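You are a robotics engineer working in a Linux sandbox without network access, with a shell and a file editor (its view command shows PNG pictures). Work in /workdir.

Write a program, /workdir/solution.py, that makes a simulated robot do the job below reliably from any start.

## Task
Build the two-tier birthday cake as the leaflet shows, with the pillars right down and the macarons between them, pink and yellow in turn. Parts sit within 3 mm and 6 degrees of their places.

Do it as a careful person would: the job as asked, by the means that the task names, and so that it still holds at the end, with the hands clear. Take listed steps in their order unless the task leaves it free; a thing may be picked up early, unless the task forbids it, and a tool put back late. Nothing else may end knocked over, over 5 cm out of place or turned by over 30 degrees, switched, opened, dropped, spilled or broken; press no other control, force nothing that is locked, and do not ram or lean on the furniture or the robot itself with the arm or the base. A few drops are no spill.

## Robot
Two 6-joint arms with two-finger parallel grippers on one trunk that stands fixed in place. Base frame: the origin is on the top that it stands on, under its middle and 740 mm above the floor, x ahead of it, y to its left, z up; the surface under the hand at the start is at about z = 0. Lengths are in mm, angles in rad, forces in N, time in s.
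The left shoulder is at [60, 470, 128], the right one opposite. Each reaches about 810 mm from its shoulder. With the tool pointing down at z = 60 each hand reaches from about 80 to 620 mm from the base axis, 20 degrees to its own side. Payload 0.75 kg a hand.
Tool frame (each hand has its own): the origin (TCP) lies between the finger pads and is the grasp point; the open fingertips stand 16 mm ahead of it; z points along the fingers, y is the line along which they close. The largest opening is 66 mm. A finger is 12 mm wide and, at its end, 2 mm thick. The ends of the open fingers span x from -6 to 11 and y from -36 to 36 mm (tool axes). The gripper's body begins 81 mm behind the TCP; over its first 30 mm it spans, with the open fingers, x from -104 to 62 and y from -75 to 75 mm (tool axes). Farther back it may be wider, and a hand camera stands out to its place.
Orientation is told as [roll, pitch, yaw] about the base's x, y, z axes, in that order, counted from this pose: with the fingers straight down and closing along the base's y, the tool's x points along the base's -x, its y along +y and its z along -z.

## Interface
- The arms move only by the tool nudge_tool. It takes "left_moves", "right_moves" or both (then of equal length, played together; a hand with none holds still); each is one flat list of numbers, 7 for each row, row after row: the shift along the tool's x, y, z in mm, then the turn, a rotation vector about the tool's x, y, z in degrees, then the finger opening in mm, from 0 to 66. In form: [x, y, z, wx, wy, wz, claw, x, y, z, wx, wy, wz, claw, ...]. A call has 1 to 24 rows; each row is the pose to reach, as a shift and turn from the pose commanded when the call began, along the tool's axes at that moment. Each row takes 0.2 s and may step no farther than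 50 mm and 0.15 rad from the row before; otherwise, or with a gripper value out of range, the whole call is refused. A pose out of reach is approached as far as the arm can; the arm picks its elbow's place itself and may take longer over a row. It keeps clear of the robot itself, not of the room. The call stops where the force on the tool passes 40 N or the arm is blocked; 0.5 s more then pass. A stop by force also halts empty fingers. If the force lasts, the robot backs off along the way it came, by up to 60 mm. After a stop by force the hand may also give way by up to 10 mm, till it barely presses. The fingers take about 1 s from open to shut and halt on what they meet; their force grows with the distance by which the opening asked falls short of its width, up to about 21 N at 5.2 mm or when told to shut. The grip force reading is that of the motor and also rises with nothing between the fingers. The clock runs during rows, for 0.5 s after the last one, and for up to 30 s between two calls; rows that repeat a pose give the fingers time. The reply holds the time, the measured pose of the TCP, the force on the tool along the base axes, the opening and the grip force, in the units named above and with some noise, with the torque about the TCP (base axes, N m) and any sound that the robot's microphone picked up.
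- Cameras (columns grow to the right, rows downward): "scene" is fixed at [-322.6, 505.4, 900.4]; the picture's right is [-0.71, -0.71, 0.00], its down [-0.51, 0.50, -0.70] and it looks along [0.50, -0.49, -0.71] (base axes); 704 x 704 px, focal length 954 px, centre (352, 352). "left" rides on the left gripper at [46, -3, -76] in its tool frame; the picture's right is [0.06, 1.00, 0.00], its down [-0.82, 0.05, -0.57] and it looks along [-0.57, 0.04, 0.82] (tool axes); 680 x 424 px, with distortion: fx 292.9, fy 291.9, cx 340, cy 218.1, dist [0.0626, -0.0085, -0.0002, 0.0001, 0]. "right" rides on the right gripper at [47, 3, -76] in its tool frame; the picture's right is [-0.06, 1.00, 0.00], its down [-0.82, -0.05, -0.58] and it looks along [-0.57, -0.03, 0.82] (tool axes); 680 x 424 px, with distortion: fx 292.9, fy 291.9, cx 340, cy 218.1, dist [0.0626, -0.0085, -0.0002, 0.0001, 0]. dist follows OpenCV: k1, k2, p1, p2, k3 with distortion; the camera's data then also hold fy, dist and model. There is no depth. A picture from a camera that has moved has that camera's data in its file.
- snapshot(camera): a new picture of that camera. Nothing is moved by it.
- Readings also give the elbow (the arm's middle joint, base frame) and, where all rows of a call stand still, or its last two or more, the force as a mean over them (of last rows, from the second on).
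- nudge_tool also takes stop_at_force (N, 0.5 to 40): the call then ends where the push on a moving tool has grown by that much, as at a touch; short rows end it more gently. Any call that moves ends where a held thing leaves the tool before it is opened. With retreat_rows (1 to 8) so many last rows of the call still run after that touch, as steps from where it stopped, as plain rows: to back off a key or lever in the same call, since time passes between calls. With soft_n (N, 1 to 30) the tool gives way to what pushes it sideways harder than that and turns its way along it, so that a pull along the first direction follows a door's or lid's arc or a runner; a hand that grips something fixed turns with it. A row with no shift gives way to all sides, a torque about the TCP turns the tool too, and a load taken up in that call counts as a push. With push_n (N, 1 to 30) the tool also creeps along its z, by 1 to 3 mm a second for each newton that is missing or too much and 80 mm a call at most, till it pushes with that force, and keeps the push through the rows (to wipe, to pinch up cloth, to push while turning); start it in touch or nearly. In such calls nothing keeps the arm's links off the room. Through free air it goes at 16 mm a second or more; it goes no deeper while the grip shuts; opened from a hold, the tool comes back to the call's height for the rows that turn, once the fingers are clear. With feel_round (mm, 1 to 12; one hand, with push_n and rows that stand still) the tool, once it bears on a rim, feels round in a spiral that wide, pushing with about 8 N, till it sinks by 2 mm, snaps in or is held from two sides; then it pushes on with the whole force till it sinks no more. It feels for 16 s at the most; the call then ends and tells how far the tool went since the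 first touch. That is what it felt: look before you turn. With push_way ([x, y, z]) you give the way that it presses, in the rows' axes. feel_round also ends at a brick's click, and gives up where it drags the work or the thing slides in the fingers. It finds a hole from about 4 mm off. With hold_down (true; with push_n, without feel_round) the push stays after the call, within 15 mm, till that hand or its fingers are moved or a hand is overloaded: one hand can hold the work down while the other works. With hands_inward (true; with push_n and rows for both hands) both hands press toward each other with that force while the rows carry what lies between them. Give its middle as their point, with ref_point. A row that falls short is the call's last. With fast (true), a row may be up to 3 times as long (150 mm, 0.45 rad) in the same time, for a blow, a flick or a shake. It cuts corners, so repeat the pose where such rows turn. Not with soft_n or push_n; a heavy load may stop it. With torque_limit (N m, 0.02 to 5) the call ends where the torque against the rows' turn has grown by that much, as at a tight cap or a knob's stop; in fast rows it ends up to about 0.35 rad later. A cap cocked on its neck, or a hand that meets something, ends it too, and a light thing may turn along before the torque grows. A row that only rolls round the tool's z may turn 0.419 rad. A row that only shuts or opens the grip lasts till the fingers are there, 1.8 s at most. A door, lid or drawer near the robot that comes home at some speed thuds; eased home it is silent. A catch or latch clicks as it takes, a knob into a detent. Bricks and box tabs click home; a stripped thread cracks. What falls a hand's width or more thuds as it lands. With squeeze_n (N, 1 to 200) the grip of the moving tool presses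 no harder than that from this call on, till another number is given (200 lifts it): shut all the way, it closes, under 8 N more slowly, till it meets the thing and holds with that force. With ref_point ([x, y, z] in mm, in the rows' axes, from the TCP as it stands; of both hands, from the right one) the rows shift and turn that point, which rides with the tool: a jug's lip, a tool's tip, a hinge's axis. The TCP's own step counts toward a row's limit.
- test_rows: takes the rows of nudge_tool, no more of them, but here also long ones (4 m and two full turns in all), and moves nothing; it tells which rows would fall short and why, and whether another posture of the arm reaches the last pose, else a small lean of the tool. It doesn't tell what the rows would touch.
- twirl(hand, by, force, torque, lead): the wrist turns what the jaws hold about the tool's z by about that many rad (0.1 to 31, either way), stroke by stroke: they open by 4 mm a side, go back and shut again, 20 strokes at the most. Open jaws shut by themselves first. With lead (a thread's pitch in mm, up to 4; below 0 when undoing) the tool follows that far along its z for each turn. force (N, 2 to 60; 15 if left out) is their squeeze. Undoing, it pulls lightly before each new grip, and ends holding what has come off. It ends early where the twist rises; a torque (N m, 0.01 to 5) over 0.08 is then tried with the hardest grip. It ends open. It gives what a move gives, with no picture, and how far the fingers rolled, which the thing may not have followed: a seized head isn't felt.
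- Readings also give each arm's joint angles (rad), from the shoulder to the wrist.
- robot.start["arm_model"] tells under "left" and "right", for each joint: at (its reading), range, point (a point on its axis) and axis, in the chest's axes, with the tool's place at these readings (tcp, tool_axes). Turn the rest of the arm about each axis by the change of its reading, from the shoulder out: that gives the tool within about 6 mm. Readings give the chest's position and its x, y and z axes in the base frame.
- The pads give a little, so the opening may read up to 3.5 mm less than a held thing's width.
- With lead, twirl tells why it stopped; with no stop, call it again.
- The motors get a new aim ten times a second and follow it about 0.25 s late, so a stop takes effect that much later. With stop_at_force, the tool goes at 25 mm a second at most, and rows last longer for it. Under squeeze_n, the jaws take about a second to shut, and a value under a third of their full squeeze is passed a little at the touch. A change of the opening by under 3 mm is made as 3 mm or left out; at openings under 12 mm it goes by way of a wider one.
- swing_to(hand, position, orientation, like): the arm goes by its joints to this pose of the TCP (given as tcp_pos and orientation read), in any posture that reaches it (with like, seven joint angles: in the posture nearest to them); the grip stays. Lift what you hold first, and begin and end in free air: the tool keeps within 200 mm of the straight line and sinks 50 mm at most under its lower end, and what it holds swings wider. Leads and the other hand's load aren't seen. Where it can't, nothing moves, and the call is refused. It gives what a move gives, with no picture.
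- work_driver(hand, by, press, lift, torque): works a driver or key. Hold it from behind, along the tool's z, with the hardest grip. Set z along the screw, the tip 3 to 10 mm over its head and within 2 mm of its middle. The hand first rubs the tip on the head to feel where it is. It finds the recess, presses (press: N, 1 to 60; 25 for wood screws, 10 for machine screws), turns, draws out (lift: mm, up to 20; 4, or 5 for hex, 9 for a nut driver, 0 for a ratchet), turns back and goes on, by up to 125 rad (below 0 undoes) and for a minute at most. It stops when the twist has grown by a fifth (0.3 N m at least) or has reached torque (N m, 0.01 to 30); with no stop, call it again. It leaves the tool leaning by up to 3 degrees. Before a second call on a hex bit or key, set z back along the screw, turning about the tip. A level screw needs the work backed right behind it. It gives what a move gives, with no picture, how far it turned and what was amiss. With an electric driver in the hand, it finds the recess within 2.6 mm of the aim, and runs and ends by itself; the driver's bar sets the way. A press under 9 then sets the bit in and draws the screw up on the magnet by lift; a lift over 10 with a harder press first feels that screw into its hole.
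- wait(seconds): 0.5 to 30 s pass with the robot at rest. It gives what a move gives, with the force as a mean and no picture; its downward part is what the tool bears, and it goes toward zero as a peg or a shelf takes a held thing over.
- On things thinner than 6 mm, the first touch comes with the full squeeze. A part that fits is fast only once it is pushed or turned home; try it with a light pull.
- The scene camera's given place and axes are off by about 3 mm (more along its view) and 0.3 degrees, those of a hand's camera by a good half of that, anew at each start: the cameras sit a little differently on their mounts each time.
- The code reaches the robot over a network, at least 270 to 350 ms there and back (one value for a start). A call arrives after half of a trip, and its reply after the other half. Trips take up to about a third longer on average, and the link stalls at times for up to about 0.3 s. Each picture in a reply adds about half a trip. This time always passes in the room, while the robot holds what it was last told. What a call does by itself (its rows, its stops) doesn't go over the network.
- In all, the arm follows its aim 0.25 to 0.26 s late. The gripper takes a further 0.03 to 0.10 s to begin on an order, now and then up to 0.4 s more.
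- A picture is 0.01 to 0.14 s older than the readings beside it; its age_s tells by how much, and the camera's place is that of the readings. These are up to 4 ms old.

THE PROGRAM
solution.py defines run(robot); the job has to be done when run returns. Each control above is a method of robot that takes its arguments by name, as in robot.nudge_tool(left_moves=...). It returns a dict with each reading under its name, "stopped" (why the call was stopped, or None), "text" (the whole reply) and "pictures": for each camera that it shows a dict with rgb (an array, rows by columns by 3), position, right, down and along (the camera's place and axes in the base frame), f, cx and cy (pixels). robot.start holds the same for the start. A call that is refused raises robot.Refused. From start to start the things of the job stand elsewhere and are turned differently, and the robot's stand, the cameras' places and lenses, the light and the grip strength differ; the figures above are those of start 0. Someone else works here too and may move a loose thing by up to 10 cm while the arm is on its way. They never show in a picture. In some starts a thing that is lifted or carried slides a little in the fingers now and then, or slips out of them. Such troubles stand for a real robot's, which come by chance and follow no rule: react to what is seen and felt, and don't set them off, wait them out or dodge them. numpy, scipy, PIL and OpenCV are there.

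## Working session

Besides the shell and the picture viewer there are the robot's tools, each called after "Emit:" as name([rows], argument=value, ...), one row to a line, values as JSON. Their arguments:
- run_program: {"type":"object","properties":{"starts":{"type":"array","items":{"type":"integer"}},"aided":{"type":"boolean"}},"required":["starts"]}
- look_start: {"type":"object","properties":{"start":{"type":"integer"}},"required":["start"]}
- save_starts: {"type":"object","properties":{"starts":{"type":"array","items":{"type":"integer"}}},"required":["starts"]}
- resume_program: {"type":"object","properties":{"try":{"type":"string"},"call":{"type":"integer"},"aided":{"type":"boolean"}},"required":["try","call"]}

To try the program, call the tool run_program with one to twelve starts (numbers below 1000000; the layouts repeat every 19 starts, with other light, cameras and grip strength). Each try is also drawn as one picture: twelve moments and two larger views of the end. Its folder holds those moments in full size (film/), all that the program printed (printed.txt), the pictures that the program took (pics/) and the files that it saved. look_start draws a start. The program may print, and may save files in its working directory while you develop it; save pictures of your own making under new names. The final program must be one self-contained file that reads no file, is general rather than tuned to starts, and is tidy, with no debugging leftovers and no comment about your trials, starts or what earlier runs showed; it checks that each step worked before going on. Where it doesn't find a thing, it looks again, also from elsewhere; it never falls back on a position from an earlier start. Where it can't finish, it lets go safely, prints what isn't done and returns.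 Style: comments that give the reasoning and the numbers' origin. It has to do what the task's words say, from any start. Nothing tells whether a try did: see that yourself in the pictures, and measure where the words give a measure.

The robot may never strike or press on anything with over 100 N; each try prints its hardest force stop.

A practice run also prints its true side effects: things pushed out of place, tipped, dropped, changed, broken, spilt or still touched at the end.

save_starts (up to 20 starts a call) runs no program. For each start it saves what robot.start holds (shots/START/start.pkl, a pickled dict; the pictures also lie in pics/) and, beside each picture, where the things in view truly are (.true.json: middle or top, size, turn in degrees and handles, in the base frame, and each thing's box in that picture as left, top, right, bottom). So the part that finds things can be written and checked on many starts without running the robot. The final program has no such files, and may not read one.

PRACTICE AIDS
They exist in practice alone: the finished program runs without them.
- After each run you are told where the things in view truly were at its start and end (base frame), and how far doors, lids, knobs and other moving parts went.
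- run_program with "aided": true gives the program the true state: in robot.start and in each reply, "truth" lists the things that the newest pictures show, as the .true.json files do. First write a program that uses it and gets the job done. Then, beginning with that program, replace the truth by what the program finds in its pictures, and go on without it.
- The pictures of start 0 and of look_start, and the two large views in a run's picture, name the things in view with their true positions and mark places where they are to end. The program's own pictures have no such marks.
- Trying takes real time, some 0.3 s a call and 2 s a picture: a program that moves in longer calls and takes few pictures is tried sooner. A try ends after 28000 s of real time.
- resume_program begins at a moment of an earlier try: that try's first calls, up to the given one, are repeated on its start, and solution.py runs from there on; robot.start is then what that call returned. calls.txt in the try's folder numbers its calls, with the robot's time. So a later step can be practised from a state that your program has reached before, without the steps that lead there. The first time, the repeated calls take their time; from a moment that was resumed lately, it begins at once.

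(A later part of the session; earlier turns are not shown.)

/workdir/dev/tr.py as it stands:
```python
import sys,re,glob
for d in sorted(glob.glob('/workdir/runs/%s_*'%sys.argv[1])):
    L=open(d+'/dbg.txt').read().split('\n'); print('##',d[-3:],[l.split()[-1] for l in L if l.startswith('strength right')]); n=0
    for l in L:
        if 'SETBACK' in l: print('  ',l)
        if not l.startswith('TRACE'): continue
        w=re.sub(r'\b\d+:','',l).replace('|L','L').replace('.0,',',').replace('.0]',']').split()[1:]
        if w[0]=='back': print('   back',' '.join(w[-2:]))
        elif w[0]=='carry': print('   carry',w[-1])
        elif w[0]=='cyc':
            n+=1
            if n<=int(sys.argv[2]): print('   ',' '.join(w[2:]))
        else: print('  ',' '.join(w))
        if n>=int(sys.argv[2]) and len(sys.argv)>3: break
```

Emit:
run_program(starts=[113,118,96,119,120,121,122,123,124,125,126,127], aided=true)

```text
start 113: the program ran to its end; ended at 398 s after 160 calls; force stops 0; side effects: none; picture: runs/077_start113/film.png
truly, at the start (base frame, mm): large blue cake middle [189.0, -10.0, 35.0], turned -85.0 degrees; white cake pillar middle [229.0, 348.0, 59.0], turned -95.0 degrees; white cake pillar middle [225.0, 304.0, 59.0], turned -95.0 degrees; white cake pillar middle [221.0, 259.0, 59.0], turned -95.0 degrees; white cake pillar middle [217.0, 214.0, 59.0], turned -95.0 degrees; pink macaron middle [140.0, -175.0, 11.0], turned -99.0 degrees; yellow macaron middle [59.0, -191.0, 11.0], turned -79.0 degrees; pink macaron middle [238.0, -381.0, 11.0], turned -60.0 degrees; yellow macaron middle [134.0, -245.0, 11.0], turned -97.0 degrees; small white cake middle [257.0, -250.0, 69.0], turned -93.0 degrees; red candle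 middle [310.0, 356.0, 45.0], turned -90.0 degrees; red candle middle [310.0, 316.0, 45.0], turned -90.0 degrees; red candle middle [310.0, 236.0, 45.0], turned -90.0 degrees; red candle middle [310.0, 196.0, 45.0], turned -90.0 degrees; gold star topper middle [94.0, 310.0, 6.0], turned -118.0 degrees; cake leaflet middle [494.0, 95.0, 133.0], turned -93.0 degrees
truly, at the end (base frame, mm): large blue cake middle [189.0, -10.0, 35.0], turned -85.0 degrees; white cake pillar middle [229.0, 348.0, 59.0], turned -95.0 degrees; white cake pillar middle [225.0, 304.0, 59.0], turned -95.0 degrees; white cake pillar middle [221.0, 259.0, 59.0], turned -95.0 degrees; white cake pillar middle [217.0, 214.0, 59.0], turned -95.0 degrees; pink macaron middle [140.0, -175.0, 11.0], turned -99.0 degrees; yellow macaron middle [59.0, -191.0, 11.0], turned -79.0 degrees; pink macaron middle [156.0, -535.0, 11.0], turned 159.0 degrees; yellow macaron middle [134.0, -245.0, 11.0], turned -97.0 degrees; small white cake middle [237.0, -314.0, 55.0], turned -104.0 degrees; red candle middle [310.0, 356.0, 45.0], turned -90.0 degrees; red candle middle [310.0, 316.0, 45.0], turned -90.0 degrees; red candle middle [310.0, 236.0, 45.0], turned -90.0 degrees; red candle middle [310.0, 196.0, 45.0], turned -90.0 degrees; gold star topper middle [94.0, 310.0, 6.0], turned -118.0 degrees; pillar block middle [223.0, 281.0, 18.0], turned -95.0 degrees

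start 118: the program ran to its end; ended at 378 s after 158 calls; force stops 0; side effects: none; picture: runs/077_start118/film.png
truly, at the start (base frame, mm): large blue cake middle [368.0, 6.0, 35.0], turned -96.0 degrees; white cake pillar middle [318.0, 321.0, 59.0], turned -85.0 degrees; white cake pillar middle [321.0, 276.0, 59.0], turned -85.0 degrees; white cake pillar middle [325.0, 232.0, 59.0], turned -85.0 degrees; white cake pillar middle [329.0, 187.0, 59.0], turned -85.0 degrees; pink macaron middle [137.0, -96.0, 11.0], turned -107.0 degrees; yellow macaron middle [203.0, -185.0, 11.0], turned -83.0 degrees; pink macaron middle [381.0, -388.0, 11.0], turned 115.0 degrees; yellow macaron middle [270.0, -257.0, 11.0], turned -82.0 degrees; small white cake middle [370.0, -271.0, 69.0], turned -71.0 degrees; red candle middle [422.0, 332.0, 45.0], turned -82.0 degrees; red candle middle [428.0, 293.0, 45.0], turned -82.0 degrees; red candle middle [439.0, 214.0, 45.0], turned -82.0 degrees; red candle middle [445.0, 174.0, 45.0], turned -82.0 degrees; gold star topper middle [304.0, 435.0, 6.0], turned -116.0 degrees; pillar block middle [323.0, 254.0, 18.0], turned -85.0 degrees
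truly, at the end (base frame, mm): large blue cake middle [368.0, 6.0, 35.0], turned -96.0 degrees; white cake pillar middle [318.0, 321.0, 59.0], turned -85.0 degrees; white cake pillar middle [321.0, 276.0, 59.0], turned -85.0 degrees; white cake pillar middle [325.0, 232.0, 59.0], turned -85.0 degrees; white cake pillar middle [329.0, 187.0, 59.0], turned -85.0 degrees; pink macaron middle [137.0, -96.0, 11.0], turned -107.0 degrees; yellow macaron middle [203.0, -185.0, 11.0], turned -83.0 degrees; pink macaron middle [381.0, -388.0, 11.0], turned 115.0 degrees; yellow macaron middle [270.0, -257.0, 11.0], turned -82.0 degrees; small white cake middle [375.0, -287.0, 69.0], turned -70.0 degrees; red candle middle [422.0, 332.0, 45.0], turned -82.0 degrees; red candle middle [428.0, 293.0, 45.0], turned -82.0 degrees; red candle middle [439.0, 214.0, 45.0], turned -82.0 degrees; red candle middle [445.0, 174.0, 45.0], turned -82.0 degrees; gold star topper middle [304.0, 435.0, 6.0], turned -116.0 degrees; steel riser ring middle [373.0, -281.0, 25.0], turned -71.0 degrees

start 96: the program ran to its end; ended at 387 s after 158 calls; force stops 0; side effects: none; picture: runs/077_start96/film.png
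truly, at the start (base frame, mm): large blue cake middle [299.0, 59.0, 35.0], turned -92.0 degrees; white cake pillar middle [221.0, 380.0, 59.0], turned -100.0 degrees; white cake pillar middle [213.0, 336.0, 59.0], turned -100.0 degrees; white cake pillar middle [205.0, 291.0, 59.0], turned -100.0 degrees; white cake pillar middle [197.0, 247.0, 59.0], turned -100.0 degrees; pink macaron middle [351.0, -106.0, 11.0], turned -82.0 degrees; yellow macaron middle [178.0, -178.0, 11.0], turned -75.0 degrees; pink macaron middle [144.0, -273.0, 11.0], turned -129.0 degrees; yellow macaron middle [207.0, -266.0, 11.0], turned -84.0 degrees; small white cake middle [356.0, -193.0, 69.0], turned -102.0 degrees; red candle middle [337.0, 411.0, 45.0], turned -69.0 degrees; red candle middle [352.0, 373.0, 45.0], turned -69.0 degrees; red candle middle [380.0, 298.0, 45.0], turned -69.0 degrees; red candle middle [394.0, 261.0, 45.0], turned -69.0 degrees; gold star topper middle [440.0, 256.0, 6.0], turned -166.0 degrees; candle block middle [366.0, 336.0, 13.0], turned -69.0 degrees
truly, at the end (base frame, mm): large blue cake middle [299.0, 59.0, 35.0], turned -92.0 degrees; white cake pillar middle [221.0, 380.0, 59.0], turned -100.0 degrees; white cake pillar middle [213.0, 336.0, 59.0], turned -100.0 degrees; white cake pillar middle [205.0, 291.0, 59.0], turned -100.0 degrees; white cake pillar middle [197.0, 247.0, 59.0], turned -100.0 degrees; pink macaron middle [351.0, -106.0, 11.0], turned -82.0 degrees; yellow macaron middle [178.0, -178.0, 11.0], turned -75.0 degrees; pink macaron middle [144.0, -273.0, 11.0], turned -129.0 degrees; yellow macaron middle [207.0, -266.0, 11.0], turned -84.0 degrees; small white cake middle [355.0, -202.0, 69.0], turned -106.0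 degrees; red candle middle [337.0, 411.0, 45.0], turned -69.0 degrees; red candle middle [352.0, 373.0, 45.0], turned -69.0 degrees; red candle middle [380.0, 298.0, 45.0], turned -69.0 degrees; red candle middle [394.0, 261.0, 45.0], turned -69.0 degrees; gold star topper middle [440.0, 256.0, 6.0], turned -166.0 degrees; pillar block middle [209.0, 314.0, 18.0], turned -100.0 degrees

start 119: the program ran to its end; ended at 477 s after 197 calls; force stops 0; side effects: none; picture: runs/077_start119/film.png
truly, at the start (base frame, mm): large blue cake middle [223.0, 12.0, 35.0], turned -90.0 degrees; white cake pillar middle [133.0, 321.0, 59.0], turned -60.0 degrees; white cake pillar middle [156.0, 282.0, 59.0], turned -60.0 degrees; white cake pillar middle [179.0, 243.0, 59.0], turned -60.0 degrees; white cake pillar middle [202.0, 204.0, 59.0], turned -60.0 degrees; pink macaron middle [119.0, -168.0, 11.0], turned -81.0 degrees; yellow macaron middle [236.0, -153.0, 11.0], turned 92.0 degrees; pink macaron middle [61.0, -297.0, 11.0], turned -10.0 degrees; yellow macaron middle [289.0, -360.0, 11.0], turned -66.0 degrees; small white cake middle [277.0, -246.0, 69.0], turned -93.0 degrees; red candle middle [283.0, 365.0, 45.0], turned -85.0 degrees; red candle middle [286.0, 326.0, 45.0], turned -85.0 degrees; red candle middle [293.0, 246.0, 45.0], turned -85.0 degrees; red candle middle [297.0, 206.0, 45.0], turned -85.0 degrees; gold star topper middle [393.0, 118.0, 6.0], turned -39.0 degrees; steel riser ring middle [277.0, -246.0, 25.0], turned -93.0 degrees
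truly, at the end (base frame, mm): large blue cake middle [223.0, 12.0, 35.0], turned -90.0 degrees; white cake pillar middle [133.0, 321.0, 59.0], turned -60.0 degrees; white cake pillar middle [156.0, 282.0, 59.0], turned -60.0 degrees; white cake pillar middle [179.0, 243.0, 59.0], turned -60.0 degrees; white cake pillar middle [202.0, 204.0, 59.0], turned -60.0 degrees; pink macaron middle [119.0, -168.0, 11.0], turned -81.0 degrees; yellow macaron middle [236.0, -153.0, 11.0], turned 92.0 degrees; pink macaron middle [61.0, -297.0, 11.0], turned -10.0 degrees; yellow macaron middle [289.0, -360.0, 11.0], turned -66.0 degrees; small white cake middle [281.0, -267.0, 72.0], turned -95.0 degrees; red candle middle [283.0, 365.0, 45.0], turned -85.0 degrees; red candle middle [286.0, 326.0, 45.0], turned -85.0 degrees; red candle middle [293.0, 246.0, 45.0], turned -85.0 degrees; red candle middle [297.0, 206.0, 45.0], turned -85.0 degrees; gold star topper middle [393.0, 118.0, 6.0], turned -39.0 degrees; candle block middle [290.0, 286.0, 13.0], turned -85.0 degrees

start 120: the program ran to its end; ended at 465 s after 193 calls; force stops 0; side effects: none; picture: runs/077_start120/film.png
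truly, at the start (base frame, mm): large blue cake middle [364.0, -35.0, 35.0], turned -86.0 degrees; white cake pillar middle [331.0, 317.0, 59.0], turned -101.0 degrees; white cake pillar middle [323.0, 272.0, 59.0], turned -101.0 degrees; white cake pillar middle [314.0, 228.0, 59.0], turned -101.0 degrees; white cake pillar middle [306.0, 184.0, 59.0], turned -101.0 degrees; pink macaron middle [164.0, -135.0, 11.0], turned -165.0 degrees; yellow macaron middle [301.0, -239.0, 11.0], turned -99.0 degrees; pink macaron middle [303.0, -451.0, 11.0], turned -94.0 degrees; yellow macaron middle [172.0, -341.0, 11.0], turned -64.0 degrees; small white cake middle [384.0, -292.0, 69.0], turned -96.0 degrees; red candle middle [450.0, 178.0, 45.0], turned -82.0 degrees; red candle middle [455.0, 139.0, 45.0], turned -82.0 degrees; gold star topper middle [230.0, 171.0, 6.0], turned -5.0 degrees; pillar block middle [318.0, 250.0, 18.0], turned -101.0 degrees; candle block middle [444.0, 218.0, 13.0], turned -82.0 degrees; cake leaflet middle [622.0, 15.0, 133.0], turned -93.0 degrees
truly, at the end (base frame, mm): large blue cake middle [364.0, -35.0, 35.0], turned -86.0 degrees; white cake pillar middle [331.0, 317.0, 59.0], turned -101.0 degrees; white cake pillar middle [323.0, 272.0, 59.0], turned -101.0 degrees; white cake pillar middle [314.0, 228.0, 59.0], turned -101.0 degrees; white cake pillar middle [306.0, 184.0, 59.0], turned -101.0 degrees; pink macaron middle [164.0, -135.0, 11.0], turned -165.0 degrees; yellow macaron middle [301.0, -239.0, 11.0], turned -99.0 degrees; pink macaron middle [303.0, -451.0, 11.0], turned -94.0 degrees; yellow macaron middle [172.0, -341.0, 11.0], turned -64.0 degrees; small white cake middle [384.0, -296.0, 69.0], turned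 -93.0 degrees; red candle middle [432.0, 297.0, 45.0], turned -82.0 degrees; red candle middle [438.0, 257.0, 45.0], turned -82.0 degrees; red candle middle [450.0, 178.0, 45.0], turned -82.0 degrees; red candle middle [455.0, 139.0, 45.0], turned -82.0 degrees; gold star topper middle [230.0, 171.0, 6.0], turned -5.0 degrees; pillar block middle [318.0, 250.0, 18.0], turned -101.0 degrees

start 121: the program ran to its end; ended at 386 s after 157 calls; force stops 0; side effects: none; picture: runs/077_start121/film.png
truly, at the start (base frame, mm): large blue cake middle [243.0, 63.0, 35.0], turned -94.0 degrees; white cake pillar middle [182.0, 365.0, 59.0], turned -74.0 degrees; white cake pillar middle [194.0, 321.0, 59.0], turned -74.0 degrees; white cake pillar middle [206.0, 278.0, 59.0], turned -74.0 degrees; white cake pillar middle [218.0, 235.0, 59.0], turned -74.0 degrees; pink macaron middle [146.0, -119.0, 11.0], turned -65.0 degrees; yellow macaron middle [210.0, -155.0, 11.0], turned -82.0 degrees; pink macaron middle [260.0, -353.0, 11.0], turned -49.0 degrees; yellow macaron middle [146.0, -215.0, 11.0], turned -157.0 degrees; small white cake middle [329.0, -174.0, 69.0], turned -70.0 degrees; red candle middle [337.0, 417.0, 45.0], turned -95.0 degrees; red candle middle [334.0, 377.0, 45.0], turned -95.0 degrees; red candle middle [327.0, 297.0, 45.0], turned -95.0 degrees; red candle middle [323.0, 257.0, 45.0], turned -95.0 degrees; gold star topper middle [429.0, 378.0, 6.0], turned -177.0 degrees; candle block middle [330.0, 337.0, 13.0], turned -95.0 degrees
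truly, at the end (base frame, mm): large blue cake middle [243.0, 63.0, 35.0], turned -94.0 degrees; white cake pillar middle [182.0, 365.0, 59.0], turned -74.0 degrees; white cake pillar middle [194.0, 321.0, 59.0], turned -74.0 degrees; white cake pillar middle [206.0, 278.0, 59.0], turned -74.0 degrees; white cake pillar middle [218.0, 235.0, 59.0], turned -74.0 degrees; pink macaron middle [146.0, -119.0, 11.0], turned -65.0 degrees; yellow macaron middle [210.0, -155.0, 11.0], turned -82.0 degrees; pink macaron middle [260.0, -353.0, 11.0], turned -49.0 degrees; yellow macaron middle [146.0, -215.0, 11.0], turned -157.0 degrees; small white cake middle [333.0, -185.0, 69.0], turned -70.0 degrees; red candle middle [337.0, 417.0, 45.0], turned -95.0 degrees; red candle middle [334.0, 377.0, 45.0], turned -95.0 degrees; red candle middle [327.0, 297.0, 45.0], turned -95.0 degrees; red candle middle [323.0, 257.0, 45.0], turned -95.0 degrees; gold star topper middle [429.0, 378.0, 6.0], turned -177.0 degrees; candle block middle [330.0, 337.0, 13.0], turned -95.0 degrees

start 122: the program ran to its end; ended at 386 s after 159 calls; force stops 0; side effects: none; picture: runs/077_start122/film.png
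truly, at the start (base frame, mm): large blue cake middle [310.0, 0.0, 35.0], turned -90.0 degrees; white cake pillar middle [169.0, 345.0, 59.0], turned -92.0 degrees; white cake pillar middle [168.0, 300.0, 59.0], turned -92.0 degrees; white cake pillar middle [166.0, 255.0, 59.0], turned -92.0 degrees; white cake pillar middle [164.0, 210.0, 59.0], turned -92.0 degrees; pink macaron middle [122.0, -129.0, 11.0], turned -169.0 degrees; yellow macaron middle [159.0, -238.0, 11.0], turned -95.0 degrees; pink macaron middle [119.0, -348.0, 11.0], turned -79.0 degrees; yellow macaron middle [210.0, -335.0, 11.0], turned -124.0 degrees; small white cake middle [329.0, -261.0, 69.0], turned -113.0 degrees; red candle middle [393.0, 324.0, 45.0], turned -117.0 degrees; red candle middle [375.0, 288.0, 45.0], turned -117.0 degrees; red candle middle [339.0, 217.0, 45.0], turned -117.0 degrees; red candle middle [321.0, 181.0, 45.0], turned -117.0 degrees; gold star topper middle [268.0, 311.0, 6.0], turned 163.0 degrees; steel riser ring middle [329.0, -261.0, 25.0], turned -113.0 degrees
truly, at the end (base frame, mm): large blue cake middle [310.0, 0.0, 35.0], turned -90.0 degrees; white cake pillar middle [169.0, 345.0, 59.0], turned -92.0 degrees; white cake pillar middle [168.0, 300.0, 59.0], turned -92.0 degrees; white cake pillar middle [166.0, 255.0, 59.0], turned -92.0 degrees; white cake pillar middle [164.0, 210.0, 59.0], turned -92.0 degrees; pink macaron middle [122.0, -129.0, 11.0], turned -169.0 degrees; yellow macaron middle [159.0, -238.0, 11.0], turned -95.0 degrees; pink macaron middle [119.0, -348.0, 11.0], turned -79.0 degrees; yellow macaron middle [210.0, -335.0, 11.0], turned -124.0 degrees; small white cake middle [336.0, -257.0, 72.0], turned -114.0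 degrees; red candle middle [393.0, 324.0, 45.0], turned -117.0 degrees; red candle middle [375.0, 288.0, 45.0], turned -117.0 degrees; red candle middle [339.0, 217.0, 45.0], turned -117.0 degrees; red candle middle [321.0, 181.0, 45.0], turned -117.0 degrees; gold star topper middle [268.0, 311.0, 6.0], turned 163.0 degrees; steel riser ring middle [329.0, -265.0, 25.0], turned -111.0 degrees

start 123: the program ran to its end; ended at 381 s after 160 calls; force stops 0; side effects: none; picture: runs/077_start123/film.png
truly, at the start (base frame, mm): large blue cake middle [350.0, 57.0, 35.0], turned -88.0 degrees; white cake pillar middle [203.0, 370.0, 59.0], turned -80.0 degrees; white cake pillar middle [211.0, 326.0, 59.0], turned -80.0 degrees; white cake pillar middle [219.0, 282.0, 59.0], turned -80.0 degrees; white cake pillar middle [227.0, 238.0, 59.0], turned -80.0 degrees; pink macaron middle [169.0, -30.0, 11.0], turned 86.0 degrees; yellow macaron middle [221.0, -125.0, 11.0], turned -88.0 degrees; pink macaron middle [208.0, -304.0, 11.0], turned -112.0 degrees; yellow macaron middle [346.0, -294.0, 11.0], turned -81.0 degrees; small white cake middle [387.0, -197.0, 69.0], turned -127.0 degrees; red candle middle [358.0, 431.0, 45.0], turned -92.0 degrees; red candle middle [357.0, 391.0, 45.0], turned -92.0 degrees; red candle middle [355.0, 311.0, 45.0], turned -92.0 degrees; red candle middle [353.0, 271.0, 45.0], turned -92.0 degrees; gold star topper middle [475.0, 270.0, 6.0], turned 174.0 degrees; steel riser ring middle [387.0, -197.0, 25.0], turned -127.0 degrees
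truly, at the end (base frame, mm): large blue cake middle [350.0, 57.0, 35.0], turned -88.0 degrees; white cake pillar middle [203.0, 370.0, 59.0], turned -80.0 degrees; white cake pillar middle [211.0, 326.0, 59.0], turned -80.0 degrees; white cake pillar middle [219.0, 282.0, 59.0], turned -80.0 degrees; white cake pillar middle [227.0, 238.0, 59.0], turned -80.0 degrees; pink macaron middle [169.0, -30.0, 11.0], turned 86.0 degrees; yellow macaron middle [221.0, -125.0, 11.0], turned -88.0 degrees; pink macaron middle [208.0, -304.0, 11.0], turned -112.0 degrees; yellow macaron middle [346.0, -294.0, 11.0], turned -81.0 degrees; small white cake middle [377.0, -222.0, 69.0], turned -131.0 degrees; red candle middle [358.0, 431.0, 45.0], turned -92.0 degrees; red candle middle [357.0, 391.0, 45.0], turned -92.0 degrees; red candle middle [355.0, 311.0, 45.0], turned -92.0 degrees; red candle middle [353.0, 271.0, 45.0], turned -92.0 degrees; gold star topper middle [475.0, 270.0, 6.0], turned 174.0 degrees; pillar block middle [215.0, 304.0, 18.0], turned -80.0 degrees

start 124: the program ran to its end; ended at 378 s after 156 calls; force stops 0; side effects: none; picture: runs/077_start124/film.png
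truly, at the start (base frame, mm): large blue cake middle [319.0, -41.0, 35.0], turned -180.0 degrees; white cake pillar middle [201.0, 270.0, 59.0], turned -70.0 degrees; white cake pillar middle [217.0, 228.0, 59.0], turned -70.0 degrees; white cake pillar middle [232.0, 186.0, 59.0], turned -70.0 degrees; white cake pillar middle [248.0, 144.0, 59.0], turned -70.0 degrees; pink macaron middle [149.0, -114.0, 11.0], turned -73.0 degrees; yellow macaron middle [145.0, -225.0, 11.0], turned -83.0 degrees; pink macaron middle [199.0, -311.0, 11.0], turned 68.0 degrees; yellow macaron middle [381.0, -389.0, 11.0], turned -56.0 degrees; small white cake middle [373.0, -278.0, 69.0], turned -98.0 degrees; red candle middle [429.0, 298.0, 45.0], turned -119.0 degrees; red candle middle [410.0, 263.0, 45.0], turned -119.0 degrees; red candle middle [371.0, 193.0, 45.0], turned -119.0 degrees; red candle middle [351.0, 158.0, 45.0], turned -119.0 degrees; gold star topper middle [312.0, 287.0, 6.0], turned -124.0 degrees; steel riser ring middle [373.0, -278.0, 25.0], turned -98.0 degrees
truly, at the end (base frame, mm): large blue cake middle [319.0, -41.0, 35.0], turned -180.0 degrees; white cake pillar middle [201.0, 270.0, 59.0], turned -70.0 degrees; white cake pillar middle [217.0, 228.0, 59.0], turned -70.0 degrees; white cake pillar middle [232.0, 186.0, 59.0], turned -70.0 degrees; white cake pillar middle [248.0, 144.0, 59.0], turned -70.0 degrees; pink macaron middle [149.0, -114.0, 11.0], turned -73.0 degrees; yellow macaron middle [145.0, -225.0, 11.0], turned -83.0 degrees; pink macaron middle [199.0, -311.0, 11.0], turned 68.0 degrees; small white cake middle [351.0, -333.0, 69.0], turned -105.0 degrees; red candle middle [429.0, 298.0, 45.0], turned -119.0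 degrees; red candle middle [410.0, 263.0, 45.0], turned -119.0 degrees; red candle middle [371.0, 193.0, 45.0], turned -119.0 degrees; red candle middle [351.0, 158.0, 45.0], turned -119.0 degrees; gold star topper middle [312.0, 287.0, 6.0], turned -124.0 degrees; steel riser ring middle [352.0, -330.0, 25.0], turned -103.0 degrees; pillar block middle [225.0, 207.0, 18.0], turned -70.0 degrees

start 125: the program ran to its end; ended at 455 s after 189 calls; force stops 0; side effects: none; picture: runs/077_start125/film.png
truly, at the start (base frame, mm): large blue cake middle [323.0, 7.0, 35.0], turned -95.0 degrees; white cake pillar middle [266.0, 342.0, 59.0], turned -101.0 degrees; white cake pillar middle [258.0, 297.0, 59.0], turned -101.0 degrees; white cake pillar middle [249.0, 253.0, 59.0], turned -101.0 degrees; white cake pillar middle [240.0, 209.0, 59.0], turned -101.0 degrees; pink macaron middle [152.0, -164.0, 11.0], turned -155.0 degrees; yellow macaron middle [222.0, -241.0, 11.0], turned -104.0 degrees; pink macaron middle [331.0, -394.0, 11.0], turned 143.0 degrees; yellow macaron middle [234.0, -171.0, 11.0], turned -111.0 degrees; small white cake middle [349.0, -235.0, 69.0], turned -66.0 degrees; red candle middle [391.0, 348.0, 45.0], turned -71.0 degrees; red candle middle [404.0, 310.0, 45.0], turned -71.0 degrees; red candle middle [430.0, 234.0, 45.0], turned -71.0 degrees; red candle middle [443.0, 196.0, 45.0], turned -71.0 degrees; gold star topper middle [140.0, 244.0, 6.0], turned 14.0 degrees; steel riser ring middle [349.0, -235.0, 25.0], turned -66.0 degrees
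truly, at the end (base frame, mm): large blue cake middle [323.0, 7.0, 35.0], turned -95.0 degrees; white cake pillar middle [266.0, 342.0, 59.0], turned -101.0 degrees; white cake pillar middle [258.0, 297.0, 59.0], turned -101.0 degrees; white cake pillar middle [249.0, 253.0, 59.0], turned -101.0 degrees; white cake pillar middle [240.0, 209.0, 59.0], turned -101.0 degrees; pink macaron middle [152.0, -164.0, 11.0], turned -155.0 degrees; yellow macaron middle [222.0, -241.0, 11.0], turned -104.0 degrees; pink macaron middle [331.0, -394.0, 11.0], turned 143.0 degrees; yellow macaron middle [234.0, -171.0, 11.0], turned -111.0 degrees; small white cake middle [348.0, -232.0, 69.0], turned -64.0 degrees; red candle middle [391.0, 348.0, 45.0], turned -71.0 degrees; red candle middle [404.0, 310.0, 45.0], turned -71.0 degrees; red candle middle [430.0, 234.0, 45.0], turned -71.0 degrees; red candle middle [443.0, 196.0, 45.0], turned -71.0 degrees; gold star topper middle [140.0, 244.0, 6.0], turned 14.0 degrees; pillar block middle [253.0, 275.0, 18.0], turned -101.0 degrees

start 126: the program ran to its end; ended at 383 s after 159 calls; force stops 0; side effects: none; picture: runs/077_start126/film.png
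truly, at the start (base frame, mm): large blue cake middle [316.0, -49.0, 35.0], turned -91.0 degrees; white cake pillar middle [148.0, 204.0, 59.0], turned -108.0 degrees; white cake pillar middle [135.0, 161.0, 59.0], turned -108.0 degrees; white cake pillar middle [121.0, 118.0, 59.0], turned -108.0 degrees; white cake pillar middle [107.0, 75.0, 59.0], turned -108.0 degrees; pink macaron middle [190.0, -224.0, 11.0], turned -85.0 degrees; yellow macaron middle [226.0, -297.0, 11.0], turned -102.0 degrees; pink macaron middle [296.0, -384.0, 11.0], turned -87.0 degrees; yellow macaron middle [120.0, -315.0, 11.0], turned -73.0 degrees; small white cake middle [390.0, -312.0, 69.0], turned -89.0 degrees; red candle middle [265.0, 276.0, 45.0], turned -90.0 degrees; red candle middle [265.0, 236.0, 45.0], turned -90.0 degrees; red candle middle [264.0, 156.0, 45.0], turned -90.0 degrees; red candle middle [264.0, 116.0, 45.0], turned -90.0 degrees; gold star topper middle [388.0, 296.0, 6.0], turned 58.0 degrees; steel riser ring middle [390.0, -312.0, 25.0], turned -89.0 degrees
truly, at the end (base frame, mm): large blue cake middle [316.0, -49.0, 35.0], turned -91.0 degrees; white cake pillar middle [148.0, 204.0, 59.0], turned -108.0 degrees; white cake pillar middle [135.0, 161.0, 59.0], turned -108.0 degrees; white cake pillar middle [121.0, 118.0, 59.0], turned -108.0 degrees; white cake pillar middle [107.0, 75.0, 59.0], turned -108.0 degrees; pink macaron middle [190.0, -224.0, 11.0], turned -85.0 degrees; yellow macaron middle [226.0, -297.0, 11.0], turned -102.0 degrees; pink macaron middle [296.0, -384.0, 11.0], turned -87.0 degrees; yellow macaron middle [120.0, -315.0, 11.0], turned -73.0 degrees; small white cake middle [393.0, -305.0, 72.0], turned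 -88.0 degrees; red candle middle [265.0, 276.0, 45.0], turned -90.0 degrees; red candle middle [265.0, 236.0, 45.0], turned -90.0 degrees; red candle middle [264.0, 156.0, 45.0], turned -90.0 degrees; red candle middle [264.0, 116.0, 45.0], turned -90.0 degrees; gold star topper middle [388.0, 296.0, 6.0], turned 58.0 degrees; steel riser ring middle [390.0, -312.0, 25.0], turned -89.0 degrees

start 127: the program ran to its end; ended at 352 s after 149 calls; force stops 0; side effects: none; picture: runs/077_start127/film.png
truly, at the start (base frame, mm): large blue cake middle [318.0, -31.0, 35.0], turned -88.0 degrees; white cake pillar middle [307.0, 279.0, 59.0], turned -91.0 degrees; white cake pillar middle [306.0, 234.0, 59.0], turned -91.0 degrees; white cake pillar middle [306.0, 189.0, 59.0], turned -91.0 degrees; white cake pillar middle [306.0, 144.0, 59.0], turned -91.0 degrees; pink macaron middle [150.0, -185.0, 11.0], turned 150.0 degrees; yellow macaron middle [265.0, -229.0, 11.0], turned -77.0 degrees; pink macaron middle [181.0, -407.0, 11.0], turned -93.0 degrees; yellow macaron middle [170.0, -331.0, 11.0], turned -119.0 degrees; small white cake middle [381.0, -314.0, 69.0], turned -97.0 degrees; red candle middle [483.0, 249.0, 45.0], turned -107.0 degrees; red candle middle [459.0, 173.0, 45.0], turned -107.0 degrees; red candle middle [448.0, 134.0, 45.0], turned -107.0 degrees; gold star topper middle [127.0, 231.0, 6.0], turned 136.0 degrees; pillar block middle [306.0, 211.0, 18.0], turned -91.0 degrees; candle block middle [471.0, 211.0, 13.0], turned -107.0 degrees
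truly, at the end (base frame, mm): large blue cake middle [318.0, -31.0, 35.0], turned -88.0 degrees; white cake pillar middle [307.0, 279.0, 59.0], turned -91.0 degrees; white cake pillar middle [306.0, 234.0, 59.0], turned -91.0 degrees; white cake pillar middle [306.0, 189.0, 59.0], turned -91.0 degrees; white cake pillar middle [306.0, 144.0, 59.0], turned -91.0 degrees; pink macaron middle [150.0, -185.0, 11.0], turned 150.0 degrees; yellow macaron middle [265.0, -229.0, 11.0], turned -77.0 degrees; pink macaron middle [181.0, -407.0, 11.0], turned -93.0 degrees; yellow macaron middle [170.0, -331.0, 11.0], turned -119.0 degrees; small white cake middle [444.0, -329.0, 55.0], turned -120.0 degrees; red candle middle [495.0, 287.0, 45.0], turned -107.0 degrees; red candle middle [483.0, 249.0, 45.0], turned -107.0 degrees; red candle middle [459.0, 173.0, 45.0], turned -107.0 degrees; red candle middle [448.0, 134.0, 45.0], turned -107.0 degrees; gold star topper middle [127.0, 231.0, 6.0], turned 136.0 degrees; steel riser ring middle [379.0, -314.0, 25.0], turned -97.0 degrees
```

```bash
cd /workdir && python3 dev/tr.py 077 3 | cut -c1-200; for d in runs/077_*; do echo $d $(grep -h "slid\|seen droop" $d/dbg.txt | cut -c1-32 | tr -s ' ' | tr '\n' ';'); done
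```

```text
## 113 ['15.7']
   pick 24 t9 L5.2 18.3/0.8 18.3/0.6 13.0/5.2 12.2/3.9 13.6/6.6 L6.2 13.6/6.4 13.6/6.1
   tilt 0
   carried L6.2 13.6/6.7 13.6/6.6 13.6/6.1 13.6/6.1 13.6/6.5 13.6/6.5 13.6/6.5 13.6/6.4 13.6/6.0
   back 18.0/0.4 18.0/0.2
   pick 23 t10 L5.2 18.8/0.7 18.8/0.7 13.3/4.2 12.8/3.6 13.9/5.9 L6.2 13.9/6.0 13.9/6.7
   tilt 1
   carried L6.2 13.9/6.1 13.9/6.3 13.9/5.8 13.9/6.4 14.2/6.9 14.2/6.7 14.2/6.7 14.2/7.1 14.2/6.4
   back 17.7/0.2 18.3/2.3
   squash 0.000
## 118 ['26.0']
   pick 23 t7 L5.2 17.4/0.3 17.4/0.6 12.0/3.8 12.0/3.7 12.8/6.3 L6.2 12.8/6.7 12.8/6.3
   tilt 1
   carried L6.2 12.8/6.2 12.8/6.2 12.8/6.3 12.8/6.3 12.8/6.4 12.8/6.4 12.8/6.2 12.8/6.6 12.8/6.7
   back 18.7/0.4 18.7/0.8
   pick 24 t4 L5.2 17.6/0.8 17.6/0.4 13.0/4.2 11.5/6.0 11.7/7.2 L6.2 11.7/6.6 11.7/7.3
   tilt 0
   carried L6.2 11.7/6.3 11.7/7.4 11.7/7.2 11.7/6.9 11.7/7.0 11.7/7.1 11.7/7.1 11.7/7.4 11.7/6.8
   back 17.9/0.9 17.9/0.7
   squash 0.007
## 119 ['16.1']
   pick 24 t5 L5.2 18.7/0.6 18.7/0.8 13.0/4.0 11.9/5.7 12.2/6.9 L6.2 12.2/6.8 12.2/7.6
   trouble L6.2 12.2/7.5 12.2/6.8 12.2/7.2 12.2/6.9 12.2/6.3 12.2/6.5 12.2/7.1 12.2/6.5 12.2/7.1
   !!! SETBACK 0 the top tier is not to be seen in the fingers
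   pick 23 t6 L6.2 12.2/6.9 12.2/6.6 12.2/6.9 12.2/6.8 12.2/7.0 12.2/6.4 12.2/6.7 12.2/6.5 12.2/7.2 12.2/6.8 12.2/6.3 12.2/7.9 12.2/7.0 12.2/6.2 18.4/0.5 18.4/0.0 L5.2 19.8/0.5 19.8/0.4 13.0/3.8 11.9/
   tilt 1
   carried L6.2 12.6/7.2 12.6/6.5 12.6/6.4 12.6/6.9 12.6/7.1 12.6/7.1 12.6/6.9 12.6/6.8 12.6/7.0
   back 18.0/0.6 18.4/1.3
   squash -0.004
## 120 ['18.9']
   pick 23 t7 L5.2 18.5/0.4 18.5/0.6 13.2/4.3 12.5/3.4 12.7/6.3 L6.2 12.7/6.4 13.0/6.1
   tilt 0
   carried L6.2 13.0/6.4 13.0/6.3 13.0/6.5 13.0/6.0 13.0/6.6 13.0/6.3 13.0/6.3 13.0/6.4 13.0/6.9
   back 17.8/0.6 17.8/0.3
   pick 24 t9 L5.2 38.6/0.3 19.4/0.6 13.2/4.9 12.5/3.5 13.7/5.8 L6.2 13.7/6.3 13.7/6.4
   trouble L6.2 13.7/6.2 13.7/5.8 13.7/6.4 13.7/6.0 13.7/5.9 13.7/5.8 13.7/6.5 13.7/6.1 13.7/6.5
   !!! SETBACK 1 the top tier is not to be seen in the fingers
   squash -0.002
## 121 ['25.5']
   pick 24 t5 L5.2 18.4/0.8 18.4/0.4 13.0/4.8 12.2/3.6 11.5/7.7 L6.2 11.5/7.4 11.5/7.6
   tilt 0
   carried L6.2 11.5/7.1 11.5/7.3 11.5/7.7 11.5/7.2 11.5/7.2 11.5/7.6 11.5/7.1 11.5/8.1 11.5/7.3
   back 18.0/0.8 18.0/0.5
   pick 23 t8 L5.2 17.6/0.4 17.6/0.8 11.9/5.0 11.5/3.9 12.6/6.9 L6.2 12.6/7.1 12.6/7.2
   tilt 0
   carried L6.2 12.6/7.2 12.6/7.2 12.6/7.5 12.6/7.8 12.6/7.3 12.6/6.7 12.6/7.0 12.6/7.2 12.6/7.1
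   back 17.6/0.1 17.6/0.6
   squash 0.027
## 122 ['25.8']
   pick 23 t7 L5.2 19.4/0.4 19.4/0.3 13.6/3.1 12.2/4.2 13.0/6.8 L6.2 13.0/6.6 13.0/6.6
   tilt 0
   carried L6.2 13.0/6.7 13.0/6.3 13.0/6.7 13.0/6.7 13.0/6.5 13.0/6.9 13.0/6.5 13.0/6.3 13.0/7.0
   back 18.0/0.4 18.3/2.1
   pick 24 t8 L5.2 17.4/0.7 17.4/0.4 12.8/4.9 12.5/3.9 13.3/6.7 L6.2 13.3/6.0 13.3/6.4
   tilt 0
   carried L6.2 13.3/6.3 13.3/6.1 13.3/6.7 13.3/6.2 13.3/6.4 13.3/6.8 13.3/6.3 13.3/6.2 13.3/6.6
   back 18.0/0.9 18.0/0.0
   squash -0.007
## 123 ['17.4']
   pick 24 t8 L5.2 18.2/0.7 18.2/1.2 12.7/4.3 12.2/3.2 13.3/6.0 L6.2 13.3/6.3 13.3/5.6
   tilt 0
   carried L6.2 13.3/6.4 13.3/6.5 13.3/6.6 13.3/6.1 13.4/5.9 13.4/6.6 13.3/6.2 13.4/6.3 13.4/7.2
   back 18.2/0.5 18.2/0.4
   pick 23 t10 L5.2 18.7/0.3 18.7/0.1 13.4/4.1 12.6/3.6 13.7/6.5 L6.2 13.7/6.8 13.8/6.6
   tilt 0
   carried L6.2 13.8/6.3 13.8/6.2 13.8/6.8 13.8/6.3 13.8/6.5 13.8/6.7 13.8/6.5 13.8/6.4 13.8/6.6
   back 18.5/0.5 18.5/0.4
   squash -0.000
## 124 ['25.7']
   pick 23 t7 L5.2 20.0/0.8 17.2/0.8 12.4/4.0 12.0/3.8 12.8/6.2 L6.2 12.8/6.4 12.8/5.9
   tilt 1
   carried L6.2 12.8/6.0 12.8/6.3 12.8/6.8 12.8/6.7 12.8/6.1 12.8/6.1 12.8/6.7 12.8/5.9
   back 17.8/0.9 17.8/0.5
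   pick 24 t6 L5.2 17.6/0.9 17.6/0.8 12.8/3.2 12.0/4.4 12.4/5.8 L6.2 12.4/6.4 12.4/6.7
   tilt 0
   carried L6.2 12.4/6.4 12.4/6.7 12.4/6.3 12.4/6.5 12.4/7.0 12.4/6.5 12.6/6.8 12.6/6.8 12.6/6.6
   back 18.4/0.6 18.4/1.0
   squash 0.091
## 125 ['16.7']
   pick 24 t5 L5.2 17.0/0.6 17.0/0.6 12.9/3.1 11.5/4.8 12.2/6.5 L6.2 12.2/6.2 12.2/6.9
   tilt 0
   carried L6.2 12.2/6.4 12.2/6.3 12.2/6.1 12.2/6.3 12.2/6.6 12.2/5.3 12.2/6.2 12.2/6.2
   back 18.5/0.8 18.5/1.1
   pick 23 t9 L5.2 17.0/0.3 17.0/0.7 12.9/5.0 12.6/4.2 13.7/6.0 L6.2 13.7/5.7 13.7/5.9
   trouble L6.2 13.7/5.7 13.7/6.2 13.7/5.9 13.7/6.2 13.7/6.7 13.7/6.2 13.7/5.8 13.7/6.2
   !!! SETBACK 1 the top tier is not to be seen in the fingers
   squash -0.006
## 126 ['26.0']
   pick 23 t8 L5.2 17.5/1.4 17.5/0.6 12.2/4.1 12.2/3.8 13.2/6.6 L6.2 13.1/7.1 13.1/6.6
   tilt 0
   carried L6.2 13.2/6.4 13.2/6.8 13.2/7.0 13.2/6.9 13.2/6.5 13.2/6.7 13.2/6.4 13.2/6.7 13.2/6.0
   back 17.8/0.5 17.8/0.3
   pick 24 t8 L5.2 19.0/0.8 19.0/0.3 12.7/5.2 12.3/3.7 13.0/6.6 L6.2 13.0/6.3 13.0/6.3
   tilt 0
   carried L6.2 13.0/7.0 13.0/6.2 13.0/6.5 13.0/6.4 13.0/6.5 13.0/6.3 13.0/6.9 13.0/6.4
   back 17.7/0.3 17.7/0.3
   squash -0.005
## 127 ['25.0']
   pick 24 t8 L5.2 18.8/0.1 18.8/0.7 12.8/6.2 12.5/4.3 13.0/6.4 L6.2 13.0/5.9 13.0/6.2
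   tilt 1
   carried L6.2 13.0/6.3 13.0/6.5 13.0/6.4 13.0/5.9 13.2/6.9 13.0/6.4 13.0/6.0 13.0/6.5 13.0/6.9
   back 18.2/1.8 18.5/3.0
   trouble
   !!! SETBACK 1 the top tier is not where it was
   squash 0.000
## t96 ['25.9']
   pick 23 t7 L5.2 37.0/0.0 17.1/0.3 12.0/5.2 11.8/3.9 12.6/6.7 L6.2 12.6/6.4 12.6/8.0
   tilt 0
   carried L6.2 12.6/7.1 12.6/6.8 12.6/6.9 12.6/7.0 12.6/7.2 12.6/6.9 12.6/6.6 12.6/7.3 12.6/7.4
   back 17.6/0.8 17.6/0.6
   pick 24 t9 L5.2 17.4/0.5 17.4/0.6 12.9/4.7 12.6/3.1 13.4/6.1 L6.2 13.4/5.9 13.4/6.8
   tilt 0
   carried L6.2 13.4/5.7 13.4/6.2 13.4/6.3 13.4/6.1 13.4/6.1 13.4/6.5 13.4/6.1 13.4/6.0 13.4/6.3
   back 17.9/0.7 17.9/1.0
   squash -0.007
runs/077_start113 seen droop 8.9 squash 0.165 T; slid -2.6; seen droop 10.3 squash 0.165 ; slid 6.7;
runs/077_start118 seen droop 6.3 squash 0.156 T; slid 0.6; seen droop 4.1 squash 0.177 T; slid 1.0;
runs/077_start119 seen droop 5.5 squash 0.164 T; slid 2.9; seen droop 6.6 squash 0.171 T; slid 4.6;
runs/077_start120 seen droop 6.8 squash 0.160 T; slid 1.9; seen droop 8.8 squash 0.163 T; slid 6.6;
runs/077_start121 seen droop 5.8 squash 0.202 T; slid 2.2; seen droop 7.3 squash 0.189 T; slid 3.6;
runs/077_start122 seen droop 7.6 squash 0.167 T; slid 7.0; seen droop 8.3 squash 0.152 T; slid -6.8;
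runs/077_start123 seen droop 8.1 squash 0.163 T; slid 1.6; seen droop 10.4 squash 0.172 ; slid 3.6;
runs/077_start124 seen droop 6.5 squash 0.160 T; slid -0.5; seen droop 5.6 squash 0.160 T; slid 1.9;
runs/077_start125 seen droop 5.4 squash 0.164 T; slid 0.3; seen droop 9.1 squash 0.163 T; slid 1.6;
runs/077_start126 seen droop 8.0 squash 0.164 T; slid 0.8; seen droop 7.7 squash 0.164 T; slid 0.6;
runs/077_start127 seen droop 8.0 squash 0.168 T; slid -2.1;
runs/077_start96 seen droop 6.8 squash 0.161 T; slid 1.9; seen droop 8.7 squash 0.155 T; slid 4.0;
```

```bash
cd /workdir && for s in 124 123 118 127 113; do echo "## $s"; grep -v '^~~' runs/077_start$s/dbg.txt | grep "around\|TRACE back\|TRACE pick\|STOPPED\|PICK" | cut -c1-220; done; grep -n "def read\b" -A40 src/20_arm* | head -80
```

```text
## 124
PICK tier right 5.344163960755706 67.16071650728395 1.0000000000000002 call 55 115.7
   around [-0.38  0.43  0.85] TRUE [373.0, -278.0, 69.0] tilt 0 yaw -98.0 est-true [-2.7  0.3  4. ]
TRACE pick 23 t7 |L5.2 78:20.0/0.8 76:17.2/0.8 75:12.4/4.0 75:12.0/3.8 80:12.8/6.2 |L6.2 80:12.8/6.4 93:12.8/5.9
TRACE back |L6.2 155:12.8/6.2 155:12.8/6.3 122:12.8/6.2 95:12.8/6.2 83:12.8/6.6 78:12.6/4.8 79:17.8/0.9 81:17.8/0.5
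PICK tier right 5.069987594000937 67.16071650728395 1.0000000000000002 call 93 234.2
   around [-0.17  0.18 -0.94] TRUE [369.0, -290.0, 69.0] tilt 0 yaw -101.0 est-true [-2.  -0.7  3.2]
TRACE pick 24 t6 |L5.2 78:17.6/0.9 77:17.6/0.8 76:12.8/3.2 76:12.0/4.4 82:12.4/5.8 |L6.2 82:12.4/6.4 93:12.4/6.7
TRACE back |L6.2 155:12.6/6.5 156:12.6/6.8 123:12.6/6.3 95:12.6/6.5 83:12.6/6.3 78:12.2/5.6 78:18.4/0.6 81:18.4/1.0
## 123
PICK tier right -0.660280880785804 68.02243488061465 0.9999999999999998 call 55 113.6
   around [0.31 0.17 0.18] TRUE [387.0, -197.0, 69.0] tilt 0 yaw -127.0 est-true [ 1.4 -2.1  4. ]
TRACE pick 24 t8 |L5.2 79:18.2/0.7 75:18.2/1.2 75:12.7/4.3 75:12.2/3.2 80:13.3/6.0 |L6.2 80:13.3/6.3 92:13.3/5.6
TRACE back |L6.2 148:13.4/6.0 152:13.4/6.3 121:13.4/6.2 93:13.4/6.5 83:13.4/6.4 79:13.0/5.3 79:18.2/0.5 80:18.2/0.4
PICK tier right -0.6579772452782064 68.02243488061465 0.9999999999999998 call 94 234.7
   around [0.3  0.18 0.68] TRUE [382.0, -208.0, 69.0] tilt 0 yaw -130.0 est-true [ 1.7 -2.1  3.6]
TRACE pick 23 t10 |L5.2 77:18.7/0.3 78:18.7/0.1 78:13.4/4.1 78:12.6/3.6 81:13.7/6.5 |L6.2 81:13.7/6.8 93:13.8/6.6
TRACE back |L6.2 152:13.8/6.5 153:13.8/6.7 121:13.8/6.9 92:13.8/6.4 83:13.6/5.8 78:12.4/6.1 79:18.5/0.5 82:18.5/0.4
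## 118
PICK tier right 0.8299234162401135 109.26102760453595 1.0 call 55 116.0
   around [-0.22 -0.86  0.58] TRUE [370.0, -271.0, 69.0] tilt 0 yaw -71.0 est-true [-2.   0.5  4. ]
TRACE pick 23 t7 |L5.2 80:17.4/0.3 76:17.4/0.6 75:12.0/3.8 75:12.0/3.7 80:12.8/6.3 |L6.2 80:12.8/6.7 94:12.8/6.3
TRACE back |L6.2 150:12.8/6.3 152:12.8/6.5 120:12.8/6.4 94:12.8/6.0 84:12.8/6.0 78:12.5/5.1 79:18.7/0.4 81:18.7/0.8
PICK tier right 0.8292973187696598 109.26102760453595 1.0 call 95 236.6
   around [ 0.15 -0.69 -0.9 ] TRUE [370.0, -272.0, 69.0] tilt 0 yaw -70.0 est-true [-1.6  0.5  5.1]
TRACE pick 24 t4 |L5.2 82:17.6/0.8 78:17.6/0.4 78:13.0/4.2 77:11.5/6.0 84:11.7/7.2 |L6.2 84:11.7/6.6 97:11.7/7.3
TRACE back |L6.2 155:11.7/7.2 156:11.7/6.9 126:11.7/8.1 96:11.7/6.8 85:11.7/7.1 80:11.7/7.3 81:17.9/0.9 84:17.9/0.7
## 127
PICK tier right 7.261770164202987 83.19632625386114 1.0 call 56 117.2
   around [0.49 0.39 0.24] TRUE [381.0, -314.0, 69.0] tilt 0 yaw -97.0 est-true [5.3 0.1 4. ]
TRACE pick 24 t8 |L5.2 77:18.8/0.1 77:18.8/0.7 77:12.8/6.2 77:12.5/4.3 80:13.0/6.4 |L6.2 80:13.0/5.9 93:13.0/6.2
TRACE back |L6.2 150:13.0/7.0 152:13.0/6.6 121:13.0/6.4 96:13.0/5.9 82:13.0/6.0 78:12.2/3.5 79:18.2/1.8 79:18.5/3.0
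PICK tier right 7.262842352378519 83.19632625386114 1.0 call 95 240.1
## 113
PICK tier right 0.7310084702434594 101.96971126174516 1.0 call 57 126.1
   around [ 0.31 -0.01 -0.17] TRUE [257.0, -250.0, 69.0] tilt 0 yaw -93.0 est-true [ 8.3 -0.8  4. ]
TRACE pick 24 t9 |L5.2 79:18.3/0.8 75:18.3/0.6 75:13.0/5.2 75:12.2/3.9 81:13.6/6.6 |L6.2 81:13.6/6.4 93:13.6/6.1
TRACE back |L6.2 150:13.6/6.0 151:13.6/6.2 122:13.6/6.2 94:13.6/6.5 82:13.6/6.3 78:12.8/4.5 78:18.0/0.4 79:18.0/0.2
PICK tier right 0.5468393398525337 101.96971126174516 1.0 call 97 251.5
   around [ 0.14  0.3  -0.2 ] TRUE [259.0, -255.0, 69.0] tilt 0 yaw -93.0 est-true [ 8.9 -0.6  3.4]
TRACE pick 23 t10 |L5.2 79:18.8/0.7 77:18.8/0.7 77:13.3/4.2 77:12.8/3.6 81:13.9/5.9 |L6.2 81:13.9/6.0 95:13.9/6.7
TRACE back |L6.2 153:14.2/6.3 153:14.2/6.7 123:14.2/6.5 94:14.2/6.8 85:13.9/5.5 77:11.6/4.4 78:17.7/0.2 80:18.3/2.3
56:    def read(self, reply):
57-        side = self.side
58-        axes = Rotation.from_euler("xyz", reply[side + "_orientation"]).as_matrix() @ FINGERS_DOWN
59-        self.read_pose = pose(reply[side + "_tcp_pos"], axes)
60-        # The tool's pose has more digits than the joint angles, so these are taken from it.
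61-        self.angles = self.solve(self.read_pose, np.array(reply[side + "_joint angles"])[JOINTS], self.chain)
62-        self.squeeze = reply[side + "_gripper_force"]
63-        # Around a held thing the pads give, and the fingers stand wider than they read.
64-        self.gap = max(reply[side + "_opening"], self.held.shape.width + 1 if self.held else 0)
65-        self.read_gap = reply[side + "_opening"]
66-
67-    def note_mount(self, picture):
68-        """The camera's given place on the hand, as the median over the pictures so far."""
69-        self.mounts.append(six_of(inverse(self.read_pose) @ given_pose(picture)))
70-        self.mount = small(np.median(self.mounts, axis=0))
71-
72-    def chain(self, angles):
73-        """The tool's pose, and a point and the axis of each joint."""
74-        axes, shift = np.eye(3), np.zeros(3)
75-        points, lines = np.empty((6, 3)), np.empty((6, 3))
76-        for j in range(6):
77-            points[j], lines[j] = axes @ self.points[j] + shift, axes @ self.axes[j]
78-            step = turn(lines[j] * (angles[j] - self.zero[j]))
79-            axes, shift = step @ axes, step @ (shift - points[j]) + points[j]
80-        return pose(shift, axes) @ self.home, points, lines
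81-
82-    def load(self, angles):
83-        """Gravity's torque on each joint, about in N m, from rough masses of arm and hand."""
84-        tool, points, lines = self.chain(angles)
85-        torque = np.zeros(6)
86-        for middle, mass, last in (((points[1] + points[2]) / 2, 0.8, 2), ((points[2] + points[4]) / 2, 0.7, 3),
87-                                   (apply(tool, [0, 0, -120]), 0.8, 6)):
88-            arms = middle - points[:last]
89-            torque[:last] += mass * (lines[:last, 1] * arms[:, 0] - lines[:last, 0] * arms[:, 1]) / 100
90-        return torque
91-
92-    def offsets(self, angles):
93-        value = self.calibration.value
94-        return value[:6] + np.array([0, value[6], value[7], value[8], value[8], 0]) * self.load(angles)
95-
96-    @property
```

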